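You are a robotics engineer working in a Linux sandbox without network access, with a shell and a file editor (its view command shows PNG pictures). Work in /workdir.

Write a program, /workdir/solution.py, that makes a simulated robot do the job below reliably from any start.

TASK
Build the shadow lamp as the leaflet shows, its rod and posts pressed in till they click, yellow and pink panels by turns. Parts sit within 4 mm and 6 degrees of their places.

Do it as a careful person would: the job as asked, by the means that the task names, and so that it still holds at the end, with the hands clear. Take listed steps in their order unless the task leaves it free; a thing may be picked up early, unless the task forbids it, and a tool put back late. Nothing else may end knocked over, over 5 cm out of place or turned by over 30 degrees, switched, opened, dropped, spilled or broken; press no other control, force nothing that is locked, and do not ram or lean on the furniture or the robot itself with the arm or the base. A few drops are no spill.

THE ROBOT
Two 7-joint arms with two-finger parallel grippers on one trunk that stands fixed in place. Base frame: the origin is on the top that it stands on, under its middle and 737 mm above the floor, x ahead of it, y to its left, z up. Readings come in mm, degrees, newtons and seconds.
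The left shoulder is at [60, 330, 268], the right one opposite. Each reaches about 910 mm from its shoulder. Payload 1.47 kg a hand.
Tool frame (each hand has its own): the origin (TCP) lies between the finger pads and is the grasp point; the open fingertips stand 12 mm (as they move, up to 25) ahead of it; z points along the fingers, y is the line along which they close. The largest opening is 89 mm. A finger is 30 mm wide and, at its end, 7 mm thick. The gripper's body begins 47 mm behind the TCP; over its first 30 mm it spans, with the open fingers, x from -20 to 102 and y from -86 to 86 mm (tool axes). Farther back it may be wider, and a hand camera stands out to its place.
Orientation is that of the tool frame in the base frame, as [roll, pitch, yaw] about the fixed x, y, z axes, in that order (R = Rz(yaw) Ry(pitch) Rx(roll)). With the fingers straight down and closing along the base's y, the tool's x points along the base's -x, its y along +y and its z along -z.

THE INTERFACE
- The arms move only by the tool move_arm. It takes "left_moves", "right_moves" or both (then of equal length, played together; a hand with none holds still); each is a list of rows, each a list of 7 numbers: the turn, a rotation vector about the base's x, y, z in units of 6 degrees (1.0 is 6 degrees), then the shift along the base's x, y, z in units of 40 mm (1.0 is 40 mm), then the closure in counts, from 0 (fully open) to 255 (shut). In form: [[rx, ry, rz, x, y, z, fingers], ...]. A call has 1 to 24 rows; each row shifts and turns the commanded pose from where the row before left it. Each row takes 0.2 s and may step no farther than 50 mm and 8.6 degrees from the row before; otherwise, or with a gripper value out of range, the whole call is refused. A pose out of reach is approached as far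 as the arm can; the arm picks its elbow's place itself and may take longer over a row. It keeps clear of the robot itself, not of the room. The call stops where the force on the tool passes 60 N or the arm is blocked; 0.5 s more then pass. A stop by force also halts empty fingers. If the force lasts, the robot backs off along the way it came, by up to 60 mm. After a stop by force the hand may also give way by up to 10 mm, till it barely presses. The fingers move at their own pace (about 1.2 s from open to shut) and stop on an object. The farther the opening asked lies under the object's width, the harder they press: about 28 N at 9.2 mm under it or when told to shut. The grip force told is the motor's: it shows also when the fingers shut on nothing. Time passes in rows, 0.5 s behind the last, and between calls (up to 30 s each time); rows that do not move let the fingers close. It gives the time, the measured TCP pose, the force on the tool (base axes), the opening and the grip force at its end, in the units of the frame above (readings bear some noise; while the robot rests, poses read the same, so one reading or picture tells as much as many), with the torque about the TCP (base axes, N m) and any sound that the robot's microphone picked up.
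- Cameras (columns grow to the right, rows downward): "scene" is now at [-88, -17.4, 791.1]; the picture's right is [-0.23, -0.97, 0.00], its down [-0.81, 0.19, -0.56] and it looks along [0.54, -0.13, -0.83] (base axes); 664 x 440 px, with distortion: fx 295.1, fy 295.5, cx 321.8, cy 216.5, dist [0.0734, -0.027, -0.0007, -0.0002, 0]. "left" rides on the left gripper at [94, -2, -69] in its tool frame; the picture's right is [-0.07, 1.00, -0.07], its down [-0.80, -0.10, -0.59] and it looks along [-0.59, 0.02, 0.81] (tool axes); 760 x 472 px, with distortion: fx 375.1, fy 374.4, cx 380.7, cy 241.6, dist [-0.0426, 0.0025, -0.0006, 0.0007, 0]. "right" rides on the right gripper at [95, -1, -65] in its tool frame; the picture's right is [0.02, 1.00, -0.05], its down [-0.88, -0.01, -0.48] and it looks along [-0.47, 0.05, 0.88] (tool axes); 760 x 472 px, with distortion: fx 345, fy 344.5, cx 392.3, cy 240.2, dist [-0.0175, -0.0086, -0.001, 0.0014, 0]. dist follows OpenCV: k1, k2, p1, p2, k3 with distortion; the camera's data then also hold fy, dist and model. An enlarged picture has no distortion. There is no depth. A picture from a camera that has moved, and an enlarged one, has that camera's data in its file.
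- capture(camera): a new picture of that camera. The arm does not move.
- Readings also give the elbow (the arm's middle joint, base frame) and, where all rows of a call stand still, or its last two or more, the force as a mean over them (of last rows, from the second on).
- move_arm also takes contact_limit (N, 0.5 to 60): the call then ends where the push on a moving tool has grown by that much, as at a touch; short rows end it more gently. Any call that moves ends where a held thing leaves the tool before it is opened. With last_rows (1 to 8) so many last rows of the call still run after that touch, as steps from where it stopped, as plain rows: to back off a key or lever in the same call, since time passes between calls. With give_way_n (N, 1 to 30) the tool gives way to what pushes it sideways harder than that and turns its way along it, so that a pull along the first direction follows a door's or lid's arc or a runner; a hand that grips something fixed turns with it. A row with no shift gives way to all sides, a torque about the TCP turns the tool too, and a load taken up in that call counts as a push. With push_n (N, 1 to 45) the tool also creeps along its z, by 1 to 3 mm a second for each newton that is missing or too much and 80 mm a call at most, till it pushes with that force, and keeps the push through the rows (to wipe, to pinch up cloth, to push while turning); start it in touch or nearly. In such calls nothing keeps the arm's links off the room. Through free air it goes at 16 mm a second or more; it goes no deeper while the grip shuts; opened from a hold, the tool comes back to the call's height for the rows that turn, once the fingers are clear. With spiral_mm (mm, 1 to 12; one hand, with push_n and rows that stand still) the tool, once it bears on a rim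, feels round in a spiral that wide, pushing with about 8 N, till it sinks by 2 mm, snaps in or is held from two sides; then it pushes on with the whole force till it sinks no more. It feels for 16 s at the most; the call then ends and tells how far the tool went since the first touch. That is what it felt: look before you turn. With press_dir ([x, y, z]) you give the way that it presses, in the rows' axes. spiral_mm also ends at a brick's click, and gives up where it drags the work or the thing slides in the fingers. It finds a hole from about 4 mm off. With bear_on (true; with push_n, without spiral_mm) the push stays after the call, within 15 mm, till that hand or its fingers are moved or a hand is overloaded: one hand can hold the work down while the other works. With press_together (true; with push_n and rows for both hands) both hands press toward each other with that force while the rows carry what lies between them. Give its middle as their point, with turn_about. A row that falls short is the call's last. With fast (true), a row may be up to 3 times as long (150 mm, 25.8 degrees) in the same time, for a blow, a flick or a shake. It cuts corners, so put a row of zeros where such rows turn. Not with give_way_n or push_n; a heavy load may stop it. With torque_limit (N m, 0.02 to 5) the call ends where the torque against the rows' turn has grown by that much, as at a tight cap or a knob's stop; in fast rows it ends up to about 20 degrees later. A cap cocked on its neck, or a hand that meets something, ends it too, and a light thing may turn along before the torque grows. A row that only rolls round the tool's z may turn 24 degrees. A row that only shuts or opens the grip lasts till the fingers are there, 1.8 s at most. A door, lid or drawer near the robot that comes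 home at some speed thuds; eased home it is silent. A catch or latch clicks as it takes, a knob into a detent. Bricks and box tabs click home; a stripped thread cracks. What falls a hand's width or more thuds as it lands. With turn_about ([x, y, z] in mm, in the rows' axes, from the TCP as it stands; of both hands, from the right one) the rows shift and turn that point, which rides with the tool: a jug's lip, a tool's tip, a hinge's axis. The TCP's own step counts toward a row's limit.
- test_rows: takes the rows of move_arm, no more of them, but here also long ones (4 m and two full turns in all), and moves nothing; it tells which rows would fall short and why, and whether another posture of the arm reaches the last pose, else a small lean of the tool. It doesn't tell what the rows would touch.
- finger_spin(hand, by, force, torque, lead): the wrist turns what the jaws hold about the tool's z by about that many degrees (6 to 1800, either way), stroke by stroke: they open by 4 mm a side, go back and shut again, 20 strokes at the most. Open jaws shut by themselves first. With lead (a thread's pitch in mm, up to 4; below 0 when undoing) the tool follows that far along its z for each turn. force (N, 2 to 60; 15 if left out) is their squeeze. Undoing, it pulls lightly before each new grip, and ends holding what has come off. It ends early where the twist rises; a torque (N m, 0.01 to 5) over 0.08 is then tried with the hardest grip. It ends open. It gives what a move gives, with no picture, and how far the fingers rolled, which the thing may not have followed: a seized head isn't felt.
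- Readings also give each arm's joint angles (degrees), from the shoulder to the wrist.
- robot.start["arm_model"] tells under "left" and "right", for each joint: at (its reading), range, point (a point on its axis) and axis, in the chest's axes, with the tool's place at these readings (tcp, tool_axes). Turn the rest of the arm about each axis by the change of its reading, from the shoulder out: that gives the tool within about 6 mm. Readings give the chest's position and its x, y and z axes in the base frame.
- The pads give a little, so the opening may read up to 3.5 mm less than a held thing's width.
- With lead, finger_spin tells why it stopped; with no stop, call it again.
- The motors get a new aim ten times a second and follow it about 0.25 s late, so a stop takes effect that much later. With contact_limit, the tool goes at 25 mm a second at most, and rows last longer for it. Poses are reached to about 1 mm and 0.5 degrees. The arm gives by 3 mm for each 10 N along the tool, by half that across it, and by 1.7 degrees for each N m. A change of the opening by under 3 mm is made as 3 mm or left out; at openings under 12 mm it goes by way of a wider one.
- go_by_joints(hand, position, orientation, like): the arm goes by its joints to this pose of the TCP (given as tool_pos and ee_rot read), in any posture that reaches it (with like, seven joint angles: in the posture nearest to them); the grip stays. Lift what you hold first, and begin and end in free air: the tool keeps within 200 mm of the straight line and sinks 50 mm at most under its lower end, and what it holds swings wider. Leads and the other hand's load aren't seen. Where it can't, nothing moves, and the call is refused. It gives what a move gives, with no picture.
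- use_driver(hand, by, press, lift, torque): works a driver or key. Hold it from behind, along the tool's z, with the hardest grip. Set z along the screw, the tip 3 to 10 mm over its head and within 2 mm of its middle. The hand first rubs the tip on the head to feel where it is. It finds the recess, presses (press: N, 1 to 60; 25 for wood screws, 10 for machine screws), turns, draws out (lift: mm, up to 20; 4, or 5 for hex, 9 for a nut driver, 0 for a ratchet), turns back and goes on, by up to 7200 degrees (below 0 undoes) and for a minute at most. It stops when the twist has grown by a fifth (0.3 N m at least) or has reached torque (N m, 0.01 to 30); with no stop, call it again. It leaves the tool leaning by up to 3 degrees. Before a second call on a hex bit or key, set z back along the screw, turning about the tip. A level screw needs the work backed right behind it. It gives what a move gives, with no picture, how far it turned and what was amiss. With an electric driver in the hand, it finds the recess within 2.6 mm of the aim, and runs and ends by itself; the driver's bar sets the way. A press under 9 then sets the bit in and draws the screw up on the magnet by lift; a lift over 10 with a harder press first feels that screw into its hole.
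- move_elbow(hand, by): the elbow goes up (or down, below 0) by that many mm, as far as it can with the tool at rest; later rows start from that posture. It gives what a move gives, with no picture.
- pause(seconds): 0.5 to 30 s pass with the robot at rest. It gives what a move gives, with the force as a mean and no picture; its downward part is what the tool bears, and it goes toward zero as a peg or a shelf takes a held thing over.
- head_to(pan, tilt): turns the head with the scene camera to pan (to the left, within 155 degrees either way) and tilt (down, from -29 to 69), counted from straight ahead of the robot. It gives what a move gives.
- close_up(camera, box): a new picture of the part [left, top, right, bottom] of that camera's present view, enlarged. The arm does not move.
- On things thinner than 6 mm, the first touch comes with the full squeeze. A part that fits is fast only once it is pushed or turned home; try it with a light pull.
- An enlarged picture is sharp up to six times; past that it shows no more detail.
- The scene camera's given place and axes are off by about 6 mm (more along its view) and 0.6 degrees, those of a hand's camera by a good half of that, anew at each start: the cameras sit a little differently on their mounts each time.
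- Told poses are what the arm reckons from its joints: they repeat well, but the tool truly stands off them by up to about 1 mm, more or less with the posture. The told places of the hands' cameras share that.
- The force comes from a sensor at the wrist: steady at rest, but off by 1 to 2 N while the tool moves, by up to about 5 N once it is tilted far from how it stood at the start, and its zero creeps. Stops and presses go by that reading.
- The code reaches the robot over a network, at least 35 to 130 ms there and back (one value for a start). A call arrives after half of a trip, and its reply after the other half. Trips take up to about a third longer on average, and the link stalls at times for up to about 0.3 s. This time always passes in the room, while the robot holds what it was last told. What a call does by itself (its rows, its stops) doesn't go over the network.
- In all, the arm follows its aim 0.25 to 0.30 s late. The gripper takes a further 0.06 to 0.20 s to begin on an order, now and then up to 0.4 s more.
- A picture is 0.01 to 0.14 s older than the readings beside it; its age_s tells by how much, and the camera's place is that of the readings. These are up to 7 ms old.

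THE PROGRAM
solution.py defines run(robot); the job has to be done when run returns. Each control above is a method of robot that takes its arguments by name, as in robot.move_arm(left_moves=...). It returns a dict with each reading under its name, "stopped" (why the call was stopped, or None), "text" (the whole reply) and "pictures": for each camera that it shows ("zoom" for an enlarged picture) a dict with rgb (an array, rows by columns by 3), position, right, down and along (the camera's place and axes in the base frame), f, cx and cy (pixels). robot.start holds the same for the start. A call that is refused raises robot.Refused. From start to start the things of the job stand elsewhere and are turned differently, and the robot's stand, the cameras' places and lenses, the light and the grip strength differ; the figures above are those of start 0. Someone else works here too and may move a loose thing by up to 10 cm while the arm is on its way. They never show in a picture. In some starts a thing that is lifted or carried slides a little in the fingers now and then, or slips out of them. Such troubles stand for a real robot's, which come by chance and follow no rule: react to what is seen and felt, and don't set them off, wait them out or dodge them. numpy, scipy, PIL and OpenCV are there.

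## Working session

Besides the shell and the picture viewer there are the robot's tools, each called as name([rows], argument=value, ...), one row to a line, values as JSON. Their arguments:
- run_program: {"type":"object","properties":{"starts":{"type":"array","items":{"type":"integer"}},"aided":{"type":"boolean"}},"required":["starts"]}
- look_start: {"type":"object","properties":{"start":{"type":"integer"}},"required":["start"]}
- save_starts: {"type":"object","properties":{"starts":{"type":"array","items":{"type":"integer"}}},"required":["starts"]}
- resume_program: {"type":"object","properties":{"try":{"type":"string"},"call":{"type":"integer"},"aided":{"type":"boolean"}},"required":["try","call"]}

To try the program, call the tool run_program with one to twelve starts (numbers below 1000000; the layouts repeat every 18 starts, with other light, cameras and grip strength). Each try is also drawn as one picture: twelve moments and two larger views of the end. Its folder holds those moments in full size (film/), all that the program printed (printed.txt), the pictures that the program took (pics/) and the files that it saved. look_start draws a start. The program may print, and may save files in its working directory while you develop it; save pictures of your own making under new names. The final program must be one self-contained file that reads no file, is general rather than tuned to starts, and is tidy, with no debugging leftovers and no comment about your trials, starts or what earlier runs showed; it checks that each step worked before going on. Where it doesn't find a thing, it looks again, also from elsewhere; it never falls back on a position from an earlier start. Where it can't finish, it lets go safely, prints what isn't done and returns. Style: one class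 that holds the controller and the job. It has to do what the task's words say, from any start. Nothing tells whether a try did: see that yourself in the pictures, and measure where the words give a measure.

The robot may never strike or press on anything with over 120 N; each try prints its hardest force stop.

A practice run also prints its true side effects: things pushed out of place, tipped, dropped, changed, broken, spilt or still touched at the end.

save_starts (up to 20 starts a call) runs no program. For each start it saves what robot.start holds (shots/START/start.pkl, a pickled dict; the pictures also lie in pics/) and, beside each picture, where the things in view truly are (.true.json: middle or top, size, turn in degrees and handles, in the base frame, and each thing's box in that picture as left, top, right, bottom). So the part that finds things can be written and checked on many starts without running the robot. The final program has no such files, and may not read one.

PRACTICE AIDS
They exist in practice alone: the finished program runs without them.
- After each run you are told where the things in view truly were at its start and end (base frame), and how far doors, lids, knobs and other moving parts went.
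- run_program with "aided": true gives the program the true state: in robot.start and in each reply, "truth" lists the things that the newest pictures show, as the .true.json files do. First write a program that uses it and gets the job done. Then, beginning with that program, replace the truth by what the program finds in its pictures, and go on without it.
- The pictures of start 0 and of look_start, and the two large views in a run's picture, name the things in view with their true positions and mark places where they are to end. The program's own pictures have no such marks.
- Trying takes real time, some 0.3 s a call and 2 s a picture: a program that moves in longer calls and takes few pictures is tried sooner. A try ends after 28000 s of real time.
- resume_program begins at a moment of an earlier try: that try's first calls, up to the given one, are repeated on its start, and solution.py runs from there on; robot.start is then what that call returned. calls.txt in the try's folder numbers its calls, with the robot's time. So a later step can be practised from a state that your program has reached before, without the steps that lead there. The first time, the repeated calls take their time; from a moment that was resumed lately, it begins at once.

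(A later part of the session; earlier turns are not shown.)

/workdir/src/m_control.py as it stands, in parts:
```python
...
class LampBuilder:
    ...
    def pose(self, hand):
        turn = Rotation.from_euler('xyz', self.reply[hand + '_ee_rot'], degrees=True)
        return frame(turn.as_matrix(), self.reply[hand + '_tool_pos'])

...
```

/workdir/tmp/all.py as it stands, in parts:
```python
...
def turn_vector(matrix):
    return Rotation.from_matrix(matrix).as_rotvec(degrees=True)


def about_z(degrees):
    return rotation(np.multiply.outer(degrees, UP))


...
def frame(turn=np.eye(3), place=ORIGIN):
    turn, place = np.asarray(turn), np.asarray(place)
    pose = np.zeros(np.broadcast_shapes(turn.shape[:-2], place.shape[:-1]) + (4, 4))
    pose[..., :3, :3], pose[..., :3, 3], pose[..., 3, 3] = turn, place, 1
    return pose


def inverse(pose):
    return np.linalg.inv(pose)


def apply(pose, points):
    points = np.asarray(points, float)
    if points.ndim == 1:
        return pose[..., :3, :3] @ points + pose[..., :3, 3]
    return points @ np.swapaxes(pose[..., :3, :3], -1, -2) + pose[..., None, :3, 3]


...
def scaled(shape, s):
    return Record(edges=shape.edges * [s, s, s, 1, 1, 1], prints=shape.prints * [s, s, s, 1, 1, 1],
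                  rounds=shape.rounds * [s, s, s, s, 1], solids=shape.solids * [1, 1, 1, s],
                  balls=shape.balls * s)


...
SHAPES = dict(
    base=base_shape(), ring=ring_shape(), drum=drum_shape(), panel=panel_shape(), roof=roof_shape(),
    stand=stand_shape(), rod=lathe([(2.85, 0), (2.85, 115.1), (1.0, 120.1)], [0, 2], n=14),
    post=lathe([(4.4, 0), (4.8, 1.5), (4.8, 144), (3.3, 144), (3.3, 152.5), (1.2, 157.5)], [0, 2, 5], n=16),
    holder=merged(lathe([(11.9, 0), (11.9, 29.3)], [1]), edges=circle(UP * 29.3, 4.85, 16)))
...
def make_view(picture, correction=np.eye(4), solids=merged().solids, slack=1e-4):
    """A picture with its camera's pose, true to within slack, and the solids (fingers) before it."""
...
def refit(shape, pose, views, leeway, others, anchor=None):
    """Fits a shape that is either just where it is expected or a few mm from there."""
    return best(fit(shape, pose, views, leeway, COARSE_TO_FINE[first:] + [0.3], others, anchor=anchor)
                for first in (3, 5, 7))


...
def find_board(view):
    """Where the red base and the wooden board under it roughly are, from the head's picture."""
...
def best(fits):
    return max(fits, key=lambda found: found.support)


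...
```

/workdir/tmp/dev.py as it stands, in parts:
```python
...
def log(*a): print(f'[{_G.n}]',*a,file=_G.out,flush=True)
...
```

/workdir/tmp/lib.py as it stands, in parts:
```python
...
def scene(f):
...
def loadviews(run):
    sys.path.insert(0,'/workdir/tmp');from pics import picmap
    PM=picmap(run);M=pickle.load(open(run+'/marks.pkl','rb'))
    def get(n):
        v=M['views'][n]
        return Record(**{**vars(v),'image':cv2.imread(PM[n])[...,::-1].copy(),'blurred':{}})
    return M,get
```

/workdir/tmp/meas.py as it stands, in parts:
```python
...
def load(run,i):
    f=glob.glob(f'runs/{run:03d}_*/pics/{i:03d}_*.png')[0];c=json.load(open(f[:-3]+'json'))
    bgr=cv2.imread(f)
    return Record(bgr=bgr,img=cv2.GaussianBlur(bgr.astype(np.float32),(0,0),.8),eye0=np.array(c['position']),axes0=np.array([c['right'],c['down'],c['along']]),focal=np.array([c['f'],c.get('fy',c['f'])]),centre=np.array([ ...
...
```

```bash
cd /workdir && ls runs/019_start5/pics | head -4; python - <<'E'
exec(open('/workdir/tmp/lib.py').read())
for st in range(18):
    F=sorted(glob.glob(f'runs/01*_start{st}/log.pkl'))
    if not F: continue
    L=pickle.load(open(F[-1],'rb'));S=pickle.load(open(f'shots/{st}/start.pkl','rb'));v=make_view(S['pictures']['scene'])
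    P=sorted(glob.glob(F[-1][:-7]+'pics/*scene.png'))
    v.image=cv2.imread(P[-1])[...,::-1].copy();m,B=find_board(v);print(st,(m-L['base'][:3,3])[:2].round(),round(L['base'][2,3]),end=' | ')
E
```

```text
000_left.json
000_left.png
000_right.json
000_right.png
0 [-1. -9.] 4 | 1 [-4. -4.] 6 | 2 [-2. 17.] 4 | 3 [ -4. -21.] 9 | 4 [-3.  2.] 3 | 5 [12.  3.] 7 | 6 [-9. 11.] 8 | 7 [-7.  1.] 10 | 8 [1. 9.] 12 | 9 [-0. -4.] 11 | 11 [15. -7.] 5 | 12 [ 2. -5.] 3 | 13 [-12.   7.] 8 | 14 [-1. -1.] 8 | 16 [-7.  7.] 5 | 17 [ -2. -12.] 1 | 
```

run_program(starts=[0,1,2,3,15,22,24,25,27,29], aided=true)

```text
start 0: the program ran to its end; ended at 1096 s after 795 calls; force stops 0; side effects: none; picture: runs/024_start0/film.png
truly, at the start (base frame, mm): white light ring middle [448.0, -225.0, 14.0], turned 96.0 degrees; shadow drum middle [547.0, -206.0, 46.0], turned 70.0 degrees; yellow lamp panel middle [672.0, -26.0, 71.0], turned -172.0 degrees; pink lamp panel middle [673.0, 36.0, 71.0], turned 180.0 degrees; yellow lamp panel middle [786.0, -111.0, 71.0], turned -165.0 degrees; pink lamp panel middle [763.0, 39.0, 71.0], turned -175.0 degrees; yellow lamp panel middle [688.0, -115.0, 71.0], turned 1.0 degrees; pink lamp panel middle [776.0, -32.0, 71.0], turned 7.0 degrees; lamp roof middle [238.0, -66.0, 31.0], turned 112.0 degrees; brass pivot rod middle [373.0, -126.0, 63.0], turned 97.0 degrees; bamboo post middle [193.0, -246.0, 81.0], turned 77.0 degrees; bamboo post middle [270.0, -229.0, 81.0], turned 36.0 degrees; bamboo post middle [317.0, -240.0, 81.0], turned 126.0 degrees; bamboo post middle [183.0, -186.0, 81.0], turned 152.0 degrees; bamboo post middle [284.0, -177.0, 81.0], turned 93.0 degrees; bamboo post middle [314.0, -179.0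, 81.0], turned -37.0 degrees
truly, at the end (base frame, mm): white light ring middle [493.0, -56.0, 37.0], turned 104.0 degrees; shadow drum middle [493.0, -55.0, 106.0], turned 88.0 degrees; yellow lamp panel middle [550.0, -80.0, 82.0], turned -114.0 degrees; pink lamp panel middle [501.0, -121.0, 82.0], turned -174.0 degrees; yellow lamp panel middle [440.0, -95.0, 82.0], turned -54.0 degrees; pink lamp panel middle [544.0, -18.0, 82.0], turned 126.0 degrees; yellow lamp panel middle [486.0, 6.0, 82.0], turned 6.0 degrees; pink lamp panel middle [435.0, -30.0, 82.0], turned 66.0 degrees; lamp roof middle [268.0, -60.0, 31.0], turned 97.0 degrees; brass pivot rod middle [493.0, -56.0, 74.0], turned 108.0 degrees; bamboo post middle [420.0, -64.0, 93.0], turned 77.0 degrees; bamboo post middle [522.0, 12.0, 93.0], turned 65.0 degrees; bamboo post middle [449.0, 4.0, 93.0], turned 142.0 degrees; bamboo post middle [464.0, -123.0, 93.0], turned 179.0 degrees; bamboo post middle [537.0, -115.0, 93.0], turned 78.0 degrees; bamboo post middle [566.0, -47.0, 93.0], turned -38.0 degrees
Not done: 1 x roof (it has shifted in the fingers).
built 15 fails 7 real 1571

start 1: the program ran to its end; ended at 858 s after 683 calls; force stops 0; side effects: none; picture: runs/024_start1/film.png
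truly, at the start (base frame, mm): white light ring middle [470.0, -126.0, 17.0], turned -130.0 degrees; shadow drum middle [572.0, -11.0, 49.0], turned 70.0 degrees; yellow lamp panel middle [524.0, 185.0, 74.0], turned -126.0 degrees; pink lamp panel middle [453.0, 238.0, 74.0], turned -129.0 degrees; yellow lamp panel middle [514.0, 317.0, 74.0], turned -120.0 degrees; pink lamp panel middle [673.0, 207.0, 74.0], turned -126.0 degrees; yellow lamp panel middle [601.0, 226.0, 74.0], turned -133.0 degrees; pink lamp panel middle [621.0, 95.0, 74.0], turned -133.0 degrees; lamp roof middle [193.0, -205.0, 34.0], turned 138.0 degrees; brass pivot rod middle [357.0, -113.0, 66.0], turned -7.0 degrees; bamboo post middle [323.0, -310.0, 85.0], turned 87.0 degrees; bamboo post middle [352.0, -250.0, 85.0], turned 24.0 degrees; bamboo post middle [393.0, -212.0, 85.0], turned -120.0 degrees; bamboo post middle [292.0, -237.0, 85.0], turned -20.0 degrees; bamboo post middle [329.0, -216.0, 85.0], turned 176.0 degrees; bamboo post middle [347.0, -153.0, 85.0], turned 92.0 degrees
truly, at the end (base frame, mm): white light ring middle [411.0, 30.0, 40.0], turned -111.0 degrees; shadow drum middle [411.0, 29.0, 109.0], turned 69.0 degrees; yellow lamp panel middle [461.0, -11.0, 86.0], turned -129.0 degrees; pink lamp panel middle [401.0, -34.0, 86.0], turned 171.0 degrees; yellow lamp panel middle [351.0, 6.0, 86.0], turned 111.0 degrees; pink lamp panel middle [469.0, 51.0, 86.0], turned 111.0 degrees; yellow lamp panel middle [420.0, 93.0, 86.0], turned 171.0 degrees; pink lamp panel middle [359.0, 71.0, 86.0], turned -129.0 degrees; lamp roof middle [411.0, 28.0, 188.0], turned 171.0 degrees; brass pivot rod middle [411.0, 29.0, 78.0], turned 13.0 degrees; bamboo post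 middle [338.0, 41.0, 96.0], turned 146.0 degrees; bamboo post middle [484.0, 18.0, 96.0], turned 50.0 degrees; bamboo post middle [457.0, 87.0, 96.0], turned -87.0 degrees; bamboo post middle [364.0, -28.0, 96.0], turned -6.0 degrees; bamboo post middle [384.0, 98.0, 96.0], turned -169.0 degrees; bamboo post middle [437.0, -40.0, 96.0], turned 108.0 degrees
The lamp is built.
built 16 fails 0 real 1309

start 2: the program ran to its end; ended at 891 s after 679 calls; force stops 0; side effects: none; picture: runs/024_start2/film.png
truly, at the start (base frame, mm): white light ring middle [486.0, -297.0, 14.0], turned 109.0 degrees; shadow drum middle [608.0, -259.0, 46.0], turned 18.0 degrees; yellow lamp panel middle [699.0, -28.0, 71.0], turned -178.0 degrees; pink lamp panel middle [702.0, -124.0, 71.0], turned -178.0 degrees; yellow lamp panel middle [706.0, -219.0, 71.0], turned -178.0 degrees; pink lamp panel middle [783.0, -36.0, 71.0], turned -174.0 degrees; yellow lamp panel middle [790.0, -99.0, 71.0], turned -161.0 degrees; pink lamp panel middle [787.0, -236.0, 71.0], turned -170.0 degrees; lamp roof middle [244.0, -107.0, 31.0], turned -108.0 degrees; brass pivot rod middle [368.0, -175.0, 63.0], turned -121.0 degrees; bamboo post middle [223.0, -292.0, 82.0], turned -21.0 degrees; bamboo post middle [250.0, -291.0, 82.0], turned 77.0 degrees; bamboo post middle [330.0, -254.0, 82.0], turned -139.0 degrees; bamboo post middle [216.0, -206.0, 82.0], turned -122.0 degrees; bamboo post middle [247.0, -219.0, 82.0], turned -178.0 degrees; bamboo post middle [354.0, -203.0, 82.0], turned -13.0 degrees
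truly, at the end (base frame, mm): white light ring middle [510.0, -121.0, 37.0], turned 107.0 degrees; shadow drum middle [510.0, -121.0, 106.0], turned 48.0 degrees; yellow lamp panel middle [567.0, -151.0, 83.0], turned -118.0 degrees; pink lamp panel middle [513.0, -186.0, 83.0], turned -178.0 degrees; yellow lamp panel middle [509.0, -59.0, 83.0], turned -178.0 degrees; pink lamp panel middle [565.0, -87.0, 83.0], turned 122.0 degrees; yellow lamp panel middle [454.0, -155.0, 83.0], turned 122.0 degrees; pink lamp panel middle [453.0, -90.0, 83.0], turned -118.0 degrees; lamp roof middle [510.0, -121.0, 186.0], turned -118.0 degrees; brass pivot rod middle [510.0, -121.0, 75.0], turned -107.0 degrees; bamboo post middle [475.0, -187.0, 94.0], turned 8.0 degrees; bamboo post middle [549.0, -184.0, 94.0], turned 95.0 degrees; bamboo post middle [584.0, -119.0, 94.0], turned -139.0 degrees; bamboo post middle [435.0, -124.0, 94.0], turned -108.0 degrees; bamboo post middle [545.0, -55.0, 94.0], turned -178.0 degrees; bamboo post middle [470.0, -58.0, 94.0], turned -13.0 degrees
The lamp is built.
built 16 fails 1 real 1186

start 3: the program ran to its end; ended at 898 s after 706 calls; force stops 0; side effects: none; picture: runs/024_start3/film.png
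truly, at the start (base frame, mm): white light ring middle [397.0, -316.0, 20.0], turned 150.0 degrees; shadow drum middle [534.0, -320.0, 52.0], turned -63.0 degrees; yellow lamp panel middle [705.0, -75.0, 77.0], turned 178.0 degrees; pink lamp panel middle [700.0, -147.0, 77.0], turned -180.0 degrees; yellow lamp panel middle [699.0, -251.0, 77.0], turned -9.0 degrees; pink lamp panel middle [796.0, -98.0, 77.0], turned 166.0 degrees; yellow lamp panel middle [802.0, -153.0, 77.0], turned 177.0 degrees; pink lamp panel middle [798.0, -240.0, 77.0], turned 163.0 degrees; lamp roof middle [263.0, -130.0, 37.0], turned -7.0 degrees; brass pivot rod middle [407.0, -205.0, 69.0], turned 38.0 degrees; bamboo post middle [182.0, -284.0, 87.0], turned 103.0 degrees; bamboo post middle [243.0, -279.0, 87.0], turned 98.0 degrees; bamboo post middle [329.0, -268.0, 87.0], turned -43.0 degrees; bamboo post middle [227.0, -233.0, 87.0], turned -173.0 degrees; bamboo post middle [286.0, -228.0, 87.0], turned 15.0 degrees; bamboo post middle [309.0, -250.0, 87.0], turned 18.0 degrees
truly, at the end (base frame, mm): white light ring middle [511.0, -151.0, 43.0], turned -160.0 degrees; shadow drum middle [511.0, -151.0, 111.0], turned -50.0 degrees; yellow lamp panel middle [566.0, -185.0, 88.0], turned -122.0 degrees; pink lamp panel middle [509.0, -213.0, 88.0], turned 178.0 degrees; yellow lamp panel middle [514.0, -85.0, 88.0], turned -2.0 degrees; pink lamp panel middle [568.0, -122.0, 88.0], turned 118.0 degrees; yellow lamp panel middle [454.0, -181.0, 88.0], turned 118.0 degrees; pink lamp panel middle [457.0, -117.0, 88.0], turned -122.0 degrees; lamp roof middle [511.0, -151.0, 191.0], turned -63.0 degrees; brass pivot rod middle [511.0, -151.0, 80.0], turned 56.0 degrees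; bamboo post middle [545.0, -217.0, 99.0], turned 103.0 degrees; bamboo post middle [471.0, -214.0, 99.0], turned 127.0 degrees; bamboo post middle [585.0, -155.0, 99.0], turned -17.0 degrees; bamboo post middle [437.0, -148.0, 99.0], turned -157.0 degrees; bamboo post middle [477.0, -86.0, 99.0], turned 14.0 degrees; bamboo post middle [551.0, -89.0, 99.0], turned 64.0 degrees
The lamp is built.
built 16 fails 0 real 1319

start 15: the program ran to its end; ended at 992 s after 770 calls; force stops 0; side effects: none; picture: runs/024_start15/film.png
truly, at the start (base frame, mm): white light ring middle [473.0, -116.0, 19.0], turned -105.0 degrees; shadow drum middle [552.0, -11.0, 51.0], turned -162.0 degrees; yellow lamp panel middle [511.0, 155.0, 76.0], turned -129.0 degrees; pink lamp panel middle [520.0, 298.0, 76.0], turned 56.0 degrees; yellow lamp panel middle [638.0, 153.0, 76.0], turned -119.0 degrees; pink lamp panel middle [458.0, 240.0, 76.0], turned -144.0 degrees; yellow lamp panel middle [585.0, 229.0, 76.0], turned -138.0 degrees; pink lamp panel middle [599.0, 59.0, 76.0], turned -146.0 degrees; lamp roof middle [143.0, -150.0, 36.0], turned -29.0 degrees; brass pivot rod middle [338.0, -94.0, 68.0], turned 170.0 degrees; bamboo post middle [245.0, -314.0, 87.0], turned 166.0 degrees; bamboo post middle [288.0, -234.0, 87.0], turned -97.0 degrees; bamboo post middle [327.0, -214.0, 87.0], turned -102.0 degrees; bamboo post middle [233.0, -245.0, 87.0], turned -7.0 degrees; bamboo post middle [258.0, -187.0, 87.0], turned 88.0 degrees; bamboo post middle [308.0, -161.0, 87.0], turned -13.0 degrees
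truly, at the end (base frame, mm): white light ring middle [380.0, 27.0, 42.0], turned -105.0 degrees; shadow drum middle [380.0, 27.0, 111.0], turned -161.0 degrees; yellow lamp panel middle [337.0, 75.0, 88.0], turned -137.0 degrees; pink lamp panel middle [401.0, 89.0, 88.0], turned -17.0 degrees; yellow lamp panel middle [443.0, 41.0, 88.0], turned -77.0 degrees; pink lamp panel middle [316.0, 13.0, 88.0], turned 103.0 degrees; yellow lamp panel middle [361.0, -34.0, 88.0], turned 163.0 degrees; pink lamp panel middle [424.0, -20.0, 88.0], turned -137.0 degrees; lamp roof middle [208.0, -110.0, 36.0], turned -94.0 degrees; brass pivot rod middle [380.0, 28.0, 80.0], turned -174.0 degrees; bamboo post middle [364.0, 100.0, 98.0], turned -148.0 degrees; bamboo post middle [309.0, 50.0, 98.0], turned -66.0 degrees; bamboo post middle [435.0, 78.0, 98.0], turned -88.0 degrees; bamboo post middle [451.0, 5.0, 98.0], turned 23.0 degrees; bamboo post middle [397.0, -45.0, 98.0], turned 119.0 degrees; bamboo post middle [326.0, -23.0, 98.0], turned -11.0 degrees
Not done: 1 x roof (it has shifted in the fingers).
built 15 fails 6 real 1436

start 22: the program ran to its end; ended at 1056 s after 813 calls; force stops 0; side effects: none; picture: runs/024_start22/film.png
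truly, at the start (base frame, mm): white light ring middle [664.0, 375.0, 14.0], turned 127.0 degrees; shadow drum middle [640.0, 172.0, 45.0], turned -16.0 degrees; yellow lamp panel middle [377.0, 378.0, 70.0], turned -89.0 degrees; pink lamp panel middle [482.0, 386.0, 70.0], turned -101.0 degrees; yellow lamp panel middle [518.0, 467.0, 70.0], turned 96.0 degrees; pink lamp panel middle [602.0, 366.0, 70.0], turned 78.0 degrees; yellow lamp panel middle [388.0, 482.0, 70.0], turned -92.0 degrees; pink lamp panel middle [612.0, 439.0, 70.0], turned -88.0 degrees; lamp roof middle [422.0, -62.0, 31.0], turned -28.0 degrees; brass pivot rod middle [498.0, 43.0, 62.0], turned 11.0 degrees; bamboo post middle [607.0, -100.0, 80.0], turned 91.0 degrees; bamboo post middle [575.0, -57.0, 80.0], turned 24.0 degrees; bamboo post middle [581.0, -10.0, 80.0], turned 58.0 degrees; bamboo post middle [519.0, -129.0, 80.0], turned -86.0 degrees; bamboo post middle [543.0, -40.0, 80.0], turned 130.0 degrees; bamboo post middle [539.0, -13.0, 80.0], turned -159.0 degrees
truly, at the end (base frame, mm): white light ring middle [471.0, 187.0, 37.0], turned 143.0 degrees; shadow drum middle [471.0, 186.0, 104.0], turned -16.0 degrees; yellow lamp panel middle [506.0, 238.0, 81.0], turned -35.0 degrees; pink lamp panel middle [444.0, 244.0, 81.0], turned -155.0 degrees; yellow lamp panel middle [408.0, 192.0, 81.0], turned 86.0 degrees; pink lamp panel middle [533.0, 182.0, 81.0], turned 85.0 degrees; yellow lamp panel middle [497.0, 130.0, 81.0], turned -155.0 degrees; pink lamp panel middle [434.0, 135.0, 81.0], turned 145.0 degrees; lamp roof middle [471.0, 186.0, 182.0], turned -35.0 degrees; brass pivot rod middle [471.0, 187.0, 73.0], turned 20.0 degrees; bamboo post middle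 [465.0, 114.0, 92.0], turned 106.0 degrees; bamboo post middle [477.0, 259.0, 92.0], turned 53.0 degrees; bamboo post middle [536.0, 218.0, 92.0], turned 42.0 degrees; bamboo post middle [530.0, 145.0, 92.0], turned -74.0 degrees; bamboo post middle [411.0, 228.0, 92.0], turned 159.0 degrees; bamboo post middle [405.0, 156.0, 92.0], turned -144.0 degrees
The lamp is built.
built 16 fails 1 real 1408

start 24: the program ran to its end; ended at 921 s after 727 calls; force stops 0; side effects: none; picture: runs/024_start24/film.png
truly, at the start (base frame, mm): white light ring middle [743.0, 86.0, 16.0], turned 27.0 degrees; shadow drum middle [580.0, 14.0, 52.0], turned 8.0 degrees; yellow lamp panel middle [578.0, 195.0, 78.0], turned 41.0 degrees; pink lamp panel middle [530.0, 257.0, 78.0], turned 45.0 degrees; yellow lamp panel middle [653.0, 108.0, 78.0], turned -127.0 degrees; pink lamp panel middle [601.0, 321.0, 78.0], turned -149.0 degrees; yellow lamp panel middle [664.0, 253.0, 78.0], turned -141.0 degrees; pink lamp panel middle [723.0, 179.0, 78.0], turned -136.0 degrees; lamp roof middle [214.0, -60.0, 38.0], turned 95.0 degrees; brass pivot rod middle [371.0, -79.0, 70.0], turned 177.0 degrees; bamboo post middle [276.0, -239.0, 88.0], turned -154.0 degrees; bamboo post middle [330.0, -177.0, 88.0], turned 152.0 degrees; bamboo post middle [396.0, -135.0, 88.0], turned -132.0 degrees; bamboo post middle [254.0, -178.0, 88.0], turned -136.0 degrees; bamboo post middle [290.0, -141.0, 88.0], turned -126.0 degrees; bamboo post middle [329.0, -113.0, 88.0], turned 30.0 degrees
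truly, at the end (base frame, mm): shadow drum middle [429.0, 75.0, 113.0], turned 23.0 degrees; yellow lamp panel middle [384.0, 125.0, 89.0], turned 42.0 degrees; pink lamp panel middle [469.0, 28.0, 89.0], turned 42.0 degrees; yellow lamp panel middle [489.0, 88.0, 89.0], turned -78.0 degrees; pink lamp panel middle [449.0, 138.0, 89.0], turned 162.0 degrees; yellow lamp panel middle [407.0, 14.0, 89.0], turned 162.0 degrees; pink lamp panel middle [365.0, 62.0, 89.0], turned -78.0 degrees; lamp roof middle [429.0, 75.0, 192.0], turned 162.0 degrees; brass pivot rod middle [428.0, 75.0, 81.0], turned -153.0 degrees; bamboo post middle [373.0, 26.0, 100.0], turned -123.0 degrees; bamboo post middle [443.0, 2.0, 100.0], turned 170.0 degrees; bamboo post middle [484.0, 125.0, 100.0], turned -121.0 degrees; bamboo post middle [413.0, 148.0, 100.0], turned -76.0 degrees; bamboo post middle [499.0, 52.0, 100.0], turned -111.0 degrees; bamboo post middle [358.0, 99.0, 100.0], turned 44.0 degrees; leaflet middle [228.0, 247.0, 131.0], turned 45.0 degrees
The lamp is built.
built 16 fails 1 real 1312

start 25: the program ran to its end; ended at 971 s after 738 calls; force stops 0; side effects: none; picture: runs/024_start25/film.png
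truly, at the start (base frame, mm): white light ring middle [465.0, -112.0, 22.0], turned -106.0 degrees; shadow drum middle [552.0, -13.0, 55.0], turned -123.0 degrees; yellow lamp panel middle [474.0, 275.0, 81.0], turned -147.0 degrees; pink lamp panel middle [574.0, 185.0, 81.0], turned -144.0 degrees; yellow lamp panel middle [628.0, 150.0, 81.0], turned -134.0 degrees; pink lamp panel middle [557.0, 337.0, 81.0], turned -142.0 degrees; yellow lamp panel middle [695.0, 205.0, 81.0], turned -139.0 degrees; pink lamp panel middle [651.0, 250.0, 81.0], turned -130.0 degrees; lamp roof middle [158.0, -110.0, 39.0], turned 96.0 degrees; brass pivot rod middle [349.0, -61.0, 72.0], turned -42.0 degrees; bamboo post middle [253.0, -261.0, 92.0], turned 135.0 degrees; bamboo post middle [326.0, -184.0, 92.0], turned 52.0 degrees; bamboo post middle [371.0, -167.0, 92.0], turned -172.0 degrees; bamboo post middle [225.0, -231.0, 92.0], turned 80.0 degrees; bamboo post middle [292.0, -151.0, 92.0], turned -114.0 degrees; bamboo post middle [352.0, -109.0, 92.0], turned -38.0 degrees
truly, at the end (base frame, mm): white light ring middle [410.0, 71.0, 45.0], turned -155.0 degrees; shadow drum middle [409.0, 71.0, 117.0], turned -108.0 degrees; yellow lamp panel middle [389.0, 8.0, 93.0], turned 161.0 degrees; pink lamp panel middle [345.0, 58.0, 93.0], turned 101.0 degrees; yellow lamp panel middle [475.0, 84.0, 93.0], turned -79.0 degrees; pink lamp panel middle [432.0, 134.0, 93.0], turned 161.0 degrees; yellow lamp panel middle [364.0, 122.0, 93.0], turned -139.0 degrees; pink lamp panel middle [454.0, 21.0, 93.0], turned -139.0 degrees; lamp roof middle [227.0, -67.0, 39.0], turned 110.0 degrees; brass pivot rod middle [410.0, 71.0, 84.0], turned -23.0 degrees; bamboo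 post middle [352.0, 20.0, 104.0], turned 148.0 degrees; bamboo post middle [425.0, -4.0, 104.0], turned 66.0 degrees; bamboo post middle [468.0, 122.0, 104.0], turned -155.0 degrees; bamboo post middle [395.0, 146.0, 104.0], turned 139.0 degrees; bamboo post middle [483.0, 46.0, 104.0], turned -116.0 degrees; bamboo post middle [337.0, 96.0, 104.0], turned -23.0 degrees
Not done: 1 x roof (it has shifted in the fingers).
built 15 fails 6 real 1483

start 27: the program ran to its end; ended at 1141 s after 819 calls; force stops 0; side effects: none; picture: runs/024_start27/film.png
truly, at the start (base frame, mm): white light ring middle [440.0, -177.0, 21.0], turned 112.0 degrees; shadow drum middle [547.0, 1.0, 55.0], turned 11.0 degrees; yellow lamp panel middle [475.0, 234.0, 81.0], turned -127.0 degrees; pink lamp panel middle [545.0, 147.0, 81.0], turned -113.0 degrees; yellow lamp panel middle [676.0, 185.0, 81.0], turned 49.0 degrees; pink lamp panel middle [522.0, 340.0, 81.0], turned -141.0 degrees; yellow lamp panel middle [610.0, 137.0, 81.0], turned -135.0 degrees; pink lamp panel middle [598.0, 269.0, 81.0], turned 45.0 degrees; lamp roof middle [196.0, -146.0, 39.0], turned -120.0 degrees; brass pivot rod middle [335.0, -127.0, 72.0], turned -15.0 degrees; bamboo post middle [305.0, -311.0, 92.0], turned -41.0 degrees; bamboo post middle [368.0, -259.0, 92.0], turned -134.0 degrees; bamboo post middle [385.0, -230.0, 92.0], turned 80.0 degrees; bamboo post middle [273.0, -250.0, 92.0], turned 65.0 degrees; bamboo post middle [325.0, -210.0, 92.0], turned -145.0 degrees; bamboo post middle [320.0, -172.0, 92.0], turned 63.0 degrees
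truly, at the end (base frame, mm): white light ring middle [396.0, 32.0, 45.0], turned 142.0 degrees; shadow drum middle [397.0, 32.0, 117.0], turned 14.0 degrees; yellow lamp panel middle [448.0, -12.0, 93.0], turned -131.0 degrees; pink lamp panel middle [345.0, 76.0, 93.0], turned -131.0 degrees; yellow lamp panel middle [409.0, 98.0, 93.0], turned -11.0 degrees; pink lamp panel middle [592.0, 187.0, 22.0], turned -131.0 degrees; yellow lamp panel middle [333.0, 10.0, 93.0], turned 109.0 degrees; pink lamp panel middle [460.0, 54.0, 93.0], turned 109.0 degrees; lamp roof middle [196.0, -145.0, 39.0], turned -120.0 degrees; bamboo post middle [473.0, 18.0, 104.0], turned -14.0 degrees; bamboo post middle [371.0, 106.0, 104.0], turned -87.0 degrees; bamboo post middle [320.0, 47.0, 104.0], turned 116.0 degrees; bamboo post middle [422.0, -41.0, 104.0], turned 94.0 degrees; bamboo post middle [346.0, -27.0, 104.0], turned -130.0 degrees; bamboo post middle [447.0, 91.0, 104.0], turned 92.0 degrees; leaflet middle [219.0, 230.0, 131.0], turned 50.0 degrees
Not done: 1 x pink panel, 1 x roof (no hand can get at it).
built 14 fails 7 real 1649

start 29: the program ran to its end; ended at 891 s after 695 calls; force stops 0; side effects: none; picture: runs/024_start29/film.png
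truly, at the start (base frame, mm): white light ring middle [674.0, 345.0, 16.0], turned -81.0 degrees; shadow drum middle [648.0, 115.0, 48.0], turned 148.0 degrees; yellow lamp panel middle [450.0, 457.0, 74.0], turned 95.0 degrees; pink lamp panel middle [497.0, 359.0, 74.0], turned -106.0 degrees; yellow lamp panel middle [604.0, 455.0, 74.0], turned -110.0 degrees; pink lamp panel middle [399.0, 376.0, 74.0], turned 98.0 degrees; yellow lamp panel middle [544.0, 447.0, 74.0], turned -91.0 degrees; pink lamp panel middle [596.0, 346.0, 74.0], turned -83.0 degrees; lamp roof middle [397.0, -152.0, 33.0], turned 106.0 degrees; brass pivot rod middle [514.0, 21.0, 66.0], turned 160.0 degrees; bamboo post middle [602.0, -179.0, 84.0], turned -112.0 degrees; bamboo post middle [605.0, -117.0, 84.0], turned 137.0 degrees; bamboo post middle [593.0, -33.0, 84.0], turned 7.0 degrees; bamboo post middle [523.0, -149.0, 84.0], turned 18.0 degrees; bamboo post middle [557.0, -67.0, 84.0], turned -125.0 degrees; bamboo post middle [539.0, -42.0, 84.0], turned 31.0 degrees
truly, at the end (base frame, mm): white light ring middle [485.0, 167.0, 39.0], turned -114.0 degrees; shadow drum middle [485.0, 166.0, 109.0], turned 147.0 degrees; yellow lamp panel middle [418.0, 174.0, 85.0], turned 84.0 degrees; pink lamp panel middle [459.0, 226.0, 85.0], turned -156.0 degrees; yellow lamp panel middle [511.0, 109.0, 85.0], turned -156.0 degrees; pink lamp panel middle [447.0, 115.0, 85.0], turned 144.0 degrees; yellow lamp panel middle [524.0, 219.0, 85.0], turned 144.0 degrees; pink lamp panel middle [550.0, 160.0, 85.0], turned -96.0 degrees; lamp roof middle [485.0, 166.0, 189.0], turned 144.0 degrees; brass pivot rod middle [485.0, 166.0, 77.0], turned 174.0 degrees; bamboo post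 middle [416.0, 136.0, 96.0], turned -67.0 degrees; bamboo post middle [477.0, 92.0, 96.0], turned 145.0 degrees; bamboo post middle [554.0, 197.0, 96.0], turned 23.0 degrees; bamboo post middle [545.0, 122.0, 96.0], turned 37.0 degrees; bamboo post middle [493.0, 241.0, 96.0], turned -95.0 degrees; bamboo post middle [425.0, 211.0, 96.0], turned 111.0 degrees
The lamp is built.
built 16 fails 0 real 1271
```

```bash
cd /workdir && python tmp/stat.py 024 | cut -c1-200; for s in 0 15 25; do echo == $s; grep -A14 'PLAN roof' runs/024_start$s/log.txt | grep 'fit\|PLAN\|SLID' | cut -c1-170 | head -5; done; for s in 0 2 22 24; do echo == $s; grep -B3 -m1 FAIL runs/024_start$s/log.txt | cut -c1-170; done
```

```text
start0 retries [721]roof [738]roof [755]roof [772]roof | slid 4 drops 1
start1 retries | slid 1 drops 0
start15 retries [691]roof [708]roof [728]roof [746]roof | slid 6 drops 0
start2 retries | slid 0 drops 0
start22 retries | slid 0 drops 0
start24 retries | slid 0 drops 0
start25 retries [505]panel [663]roof [680]roof [699]roof [715]roof | slid 4 drops 0
start27 retries | slid 1 drops 1
start29 retries | slid 1 drops 0
start3 retries | slid 0 drops 0

== 0
[686] PLAN roof  [237.8 -65.8   1. ] left tilt 0 spin -2 gap 40.0 reach 117 cost 0 t=882 real=1251
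[689]   fit sight_part roof sup 0.67 n 388 strain 3.1 d [-0.1  0.1  0.   0.2  0.7  1.4] est-true [-0.   0.9 -1. ] tilt 0.1/0
[704]   fit sight_seat sup 0.58 n 661 strain 1.2 d [-0.   0.  -0.1  0.2  0.1 -0.3] 
[705]   fit views_from_head sup 0.66 n 591 strain 1.1 d [-0.1  0.2  0.2  0.5 -0.7 -0.9] 
[705]   fit hand roof sup 0.28 n 876 strain 8.0 d [ 0.3 -1.  -0.1  0.5 -0.3  2.2] est-true [ 0.8 -0.  -0.4] tilt 1.0/0
== 15
[659] PLAN roof  [ 142.7 -150.4    8.8] left tilt 0 spin 51 gap 17.7 reach 116 cost 3 t=778 real=1113
[662]   fit sight_part roof sup 0.70 n 388 strain 0.8 d [ 0.   0.   0.1  0.7  0.8 -0.2] est-true [0.4 0.4 0.2] tilt 0.1/0
[674]   fit sight_seat sup 0.63 n 587 strain 1.0 d [-0.  -0.  -0.1  0.4  0.  -0.2] 
[675]   fit views_from_head sup 0.69 n 611 strain 0.7 d [ 0.   0.1  0.1 -0.6 -0.1  0.6] 
[675]   fit hand roof sup 0.29 n 803 strain 9.1 d [ 0.2  0.9  0.   0.6 -0.3  2.6] est-true [1.7 1.2 0.1] tilt 1.2/0
== 25
[630] PLAN roof  [ 158.4 -109.8    9.5] left tilt 0 spin -7 gap 40.0 reach 116 cost 1 t=768 real=1127
[633]   fit sight_part roof sup 0.73 n 387 strain 2.0 d [ 0.   0.   0.   0.1 -0.   1. ] est-true [0.5 0.2 0.1] tilt 0.1/0
[645]   fit sight_seat sup 0.57 n 262 strain 0.9 d [ 0.  -0.  -0.1  0.6 -0.4 -0.2] 
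[646]   fit views_from_head sup 0.71 n 642 strain 0.9 d [ 0.1  0.2  0.   0.2  0.4 -0.3] 
[646]   fit hand roof sup 0.25 n 816 strain 4.0 d [ 0.1 -0.8 -0.   1.1 -0.1  0.2] est-true [ 1.5 -0.3  0.7] tilt 0.7/0
== 0
[518]   seat spin -103 gap 4.1 reach 105
[520]   ev stopped in row 4 (right hand): the held thing left the tool; the commanded pose is now the measured one | None
[520]     travel [220.8 268.6 113.3] F [-0.2  0.6  0.3] w 0.0 STOP
[520] FAIL the arm was stopped on its way
== 2
[422]     lower [-1.3 -0.1 -0.8] F [0.2 0.  1.6] w 4.1 
[426]   fit views_from_head sup 0.69 n 854 strain 0.4 d [-0.1 -0.  -0.  -0.1 -0.5 -0.5] 
[426]   sits yellow panel False [ 0.1 -1.8 -3.3 -0.1 -1.  10.1]
[426] FAIL it does not sit in its place
== 22
[717]   at [310.3 287.  321.5] err [-0.1 -0.2 -0.1  0.1  0.3  0. ] J [  16  -46   -1  140   -6   85 -104] w 34.0
[719] INSPECT panel 0.32 [0.35, 0.35, 0.34, 0.34, 0.35] False [334.3 337.2  19.5] est-true [-109.7   93.2  -61.5] tilt 88.0/0
[719] found  holders 12
[719] FAIL it was not found
== 24
[557]     lower [-0.3 -0.5 -0.5] F [ 0.1 -0.4  2.6] w 3.6 
[561]   fit views_from_head sup 0.66 n 678 strain 0.5 d [ 0.1  0.1  0.1 -0.2 -0.4  0.2] 
[561]   sits pink panel False [ 0.7  1.6 -1.6  0.2  1.3  7.8]
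[561] FAIL it does not sit in its place
```

```bash
cd /workdir && cat tmp/sheet.py | head -30; grep -A40 'PLAN roof' runs/024_start25/log.txt | cut -c1-170 | grep -v ' at \[' | head -24; python tmp/sheet.py 024_start25 2 640 643 644 645 646
```

```text
import cv2,glob,numpy as np,sys,os
# sheet.py run[_start] cols width ids...
a=sys.argv[1].split('_')
run=glob.glob(f'runs/{int(a[0]):03d}_start'+(a[1] if len(a)>1 else '*'))[0];cols=int(sys.argv[2]);W=int(sys.argv[3]);H=W*472//760
sys.path.insert(0,'/workdir/tmp');from pics import picmap
PM=picmap(run);NO={f:n for n,f in PM.items()}
allf=sorted(glob.glob(run+'/pics/*.png'),key=lambda f:int(os.path.basename(f).split('_')[0]))
fs=[];out='tmp/a.png'
for a in sys.argv[4:]:
    if a.startswith('tmp/'): out=a;continue
    if not a[0].isdigit(): fs+=sorted(glob.glob(run+'/'+a));continue
    lo,hi=(a.split('-')*2)[:2] if '-' in a else (a,a)
    fs+=[f for f in allf if int(lo)<=NO.get(f,0)<=int(hi)]
ims=[]
import pickle
M=pickle.load(open(run+'/marks.pkl','rb'))['marks'] if os.path.exists(run+'/marks.pkl') and not os.environ.get('RAW') else {}
for f in fs:
    i=cv2.imread(f);k=min(W/i.shape[1],H/i.shape[0]);i=cv2.resize(i,None,fx=k,fy=k,interpolation=cv2.INTER_AREA)
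    for j,m in enumerate(M.get(NO.get(f,0),[]) if '/pics/' in f else []):
        for x in m: cv2.circle(i,tuple(int(((c+.5)*k-.5)*16) for c in x),10,[(255,255,0),(0,255,0),(255,0,255)][j%3],-1,cv2.LINE_AA,4)
    o=np.zeros((H,W,3),np.uint8);o[:i.shape[0],:i.shape[1]]=i[:H,:W]
    cv2.putText(o,str(NO.get(f,os.path.basename(f)[:-4])),(5,18),0,.6,(255,255,0),2);ims.append(o)
while len(ims)%cols: ims.append(np.zeros((H,W,3),np.uint8))
cv2.imwrite(out,np.vstack([np.hstack(ims[i:i+cols]) for i in range(0,len(ims),cols)]))
print(len(fs))
[630] PLAN roof  [ 158.4 -109.8    9.5] left tilt 0 spin -7 gap 40.0 reach 116 cost 1 t=768 real=1127
[633]   fit sight_part roof sup 0.73 n 387 strain 2.0 d [ 0.   0.   0.   0.1 -0.   1. ] est-true [0.5 0.2 0.1] tilt 0.1/0
[640]   seat spin 18 gap 40.0 reach 116
[645]   fit sight_seat sup 0.57 n 262 strain 0.9 d [ 0.  -0.  -0.1  0.6 -0.4 -0.2] 
[646]   fit views_from_head sup 0.71 n 642 strain 0.9 d [ 0.1  0.2  0.   0.2  0.4 -0.3] 
[646]   fit hand roof sup 0.25 n 816 strain 4.0 d [ 0.1 -0.8 -0.   1.1 -0.1  0.2] est-true [ 1.5 -0.3  0.7] tilt 0.7/0
[646] FAIL it has shifted in the fingers
[646] RECOVER
[657] found  holders 11
[657]   seat spin 78 gap 40.0 reach 116
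[662]   fit sight_seat sup 0.50 n 265 strain 1.0 d [ 0.  -0.  -0.   0.2  0.5  0.3] 
[663]   fit views_from_head sup 0.70 n 660 strain 0.8 d [ 0.1  0.2  0.1  0.  -0.1 -0.5] 
[663]   fit hand roof sup 0.22 n 818 strain 5.4 d [-0.4 -1.7 -0.1  0.6  0.   1.2] est-true [-0.3 -0.8  0.2] tilt 1.6/0
[663] FAIL it has shifted in the fingers
[663] RECOVER
[674] found  holders 11
[674]   seat spin 137 gap 40.0 reach 35
[679]   fit sight_seat sup 0.53 n 282 strain 0.2 d [ 0.   0.   0.  -0.1 -0.1 -0. ] 
[680]   fit views_from_head sup 0.69 n 651 strain 0.8 d [ 0.1  0.2  0.   0.1 -0.1 -0.5] 
[680]   fit hand roof sup 0.19 n 812 strain 4.8 d [-0.9 -1.4 -0.   0.2  0.7  0.7] est-true [0.9 0.3 0.5] tilt 1.9/0
[680] FAIL it has shifted in the fingers
[680] RECOVER
[691] found  holders 11
[691]   seat spin -42 gap 40.0 reach 116Traceback (most recent call last):
  File "/workdir/tmp/sheet.py", line 4, in <module>
    run=glob.glob(f'runs/{int(a[0]):03d}_start'+(a[1] if len(a)>1 else '*'))[0];cols=int(sys.argv[2]);W=int(sys.argv[3]);H=W*472//760
        ~~~~~~~~~~~~~~~~~~~~~~~~~~~~~~~~~~~~~~~~~~~~~~~~~~~~~~~~~~~~~~~~~~~~^^^
IndexError: list index out of range
```

View /workdir/tmp/a.png

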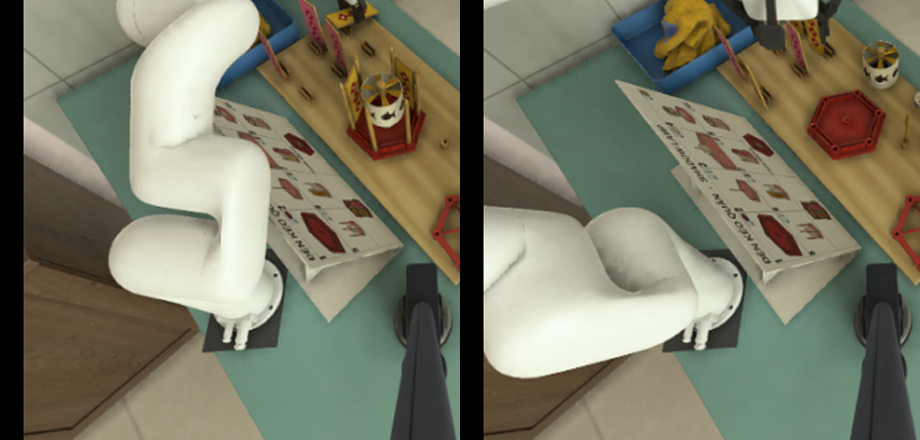

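```bash
cd /workdir && sed -i "s/a=sys.argv\[1\].split('_')/a=sys.argv[1].replace('start','').split('_')/" tmp/sheet.py; python tmp/sheet.py 024_25 2 640 643 646; python - <<'E'
exec(open('/workdir/tmp/lib.py').read())
for s in (0,15,25,1):
    H=pickle.load(open(f'runs/024_start{s}/marks.pkl','rb'))['hist']
    print(s,[(n,apply(inverse(tool),t[1]).round(1).tolist(),t[2]) for n,_,h,tool,w,k,T in H if k=='roof' for t in T if 'roof' in t[0]][:7:2])
E
```

```text
2
0 [(700, [-0.9, 0.4, 29.3], 0), (706, [-0.3, 0.2, 30.7], 0), (709, [-0.3, 0.3, 31.1], 4), (712, [-0.3, 0.4, 31.0], 15)]
15 [(669, [-0.5, 0.6, 29.0], 0), (671, [-0.4, 1.3, 30.4], 0), (677, [0.2, 0.3, 31.2], 5), (681, [-1.1, 0.8, 30.3], 3)]
25 [(641, [0.2, -0.5, 28.9], 0), (647, [-0.6, 0.1, 29.7], 0), (650, [0.4, -0.2, 29.7], 5), (653, [0.1, 0.6, 30.2], 5)]
1 [(654, [-0.7, 0.5, 28.5], 0), (661, [-0.3, -0.2, 28.6], 0), (663, [-0.6, -0.3, 28.9], 0)]
```

View /workdir/tmp/a.png

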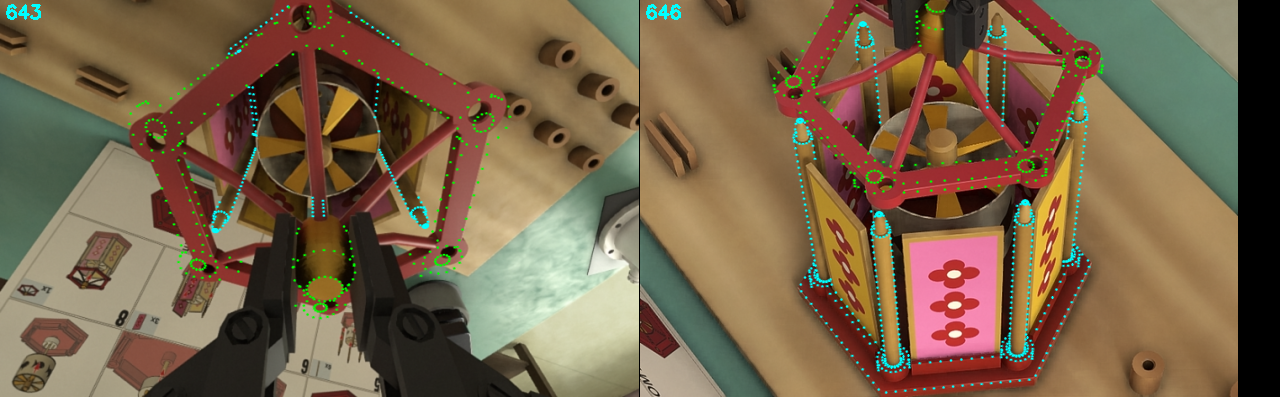

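```bash
cd /workdir && cat > tmp/t20.py <<'E'
exec(open('/workdir/tmp/lib.py').read())
def six(T): return np.r_[turn_vector(T[:3,:3]),T[:3,3]]
for s in (0,15,25,1,2,3):
    M,get=loadviews(f'runs/024_start{s}')
    for F in [F for F in M['fits'] if F['who']=='hand' and F['kind']==['roof']][:2]:
        sh=scaled(SHAPES['roof'],F['size']);V=[get(n) for n in F['views']];O=[Record(kind=k,pose=p,shape=scaled(SHAPES[k],F['size'])) for k,p in F['others']];A=F['kw']['anchor']
        r=best(refit(sh,F['pose']@frame(about_z(a)),V,[1,2,3,.5,.5,2],O,A) for a in(0,-5,5))
        print(s,F['n'],round(r.support,2),six(inverse(A)@r.pose@inverse(F['pose'])@A))
E
python tmp/t20.py
```

```text
0 705 0.66 [ 0.08 -0.06  4.05 -1.45 -0.16  3.96]
0 721 0.67 [ 0.11 -0.1   7.52 -1.42  0.45  3.85]
15 675 0.7 [-0.04 -0.15  4.29 -0.46 -0.08  3.31]
15 691 0.69 [-0.09 -0.08  4.41 -0.61 -0.35  3.14]
25 646 0.68 [ 0.05  0.12 -4.34 -0.26  0.27  1.51]
25 663 0.7 [ -0.07  -0.04 -10.09   0.16   0.25   1.82]
1 659 0.68 [-0.01  0.01  0.02 -0.89 -0.06  1.23]
2 651 0.69 [-0.05 -0.19  0.06 -0.28 -0.75  1.24]
3 676 0.67 [-0.01 -0.2   0.02 -0.04  0.11  1.16]
```

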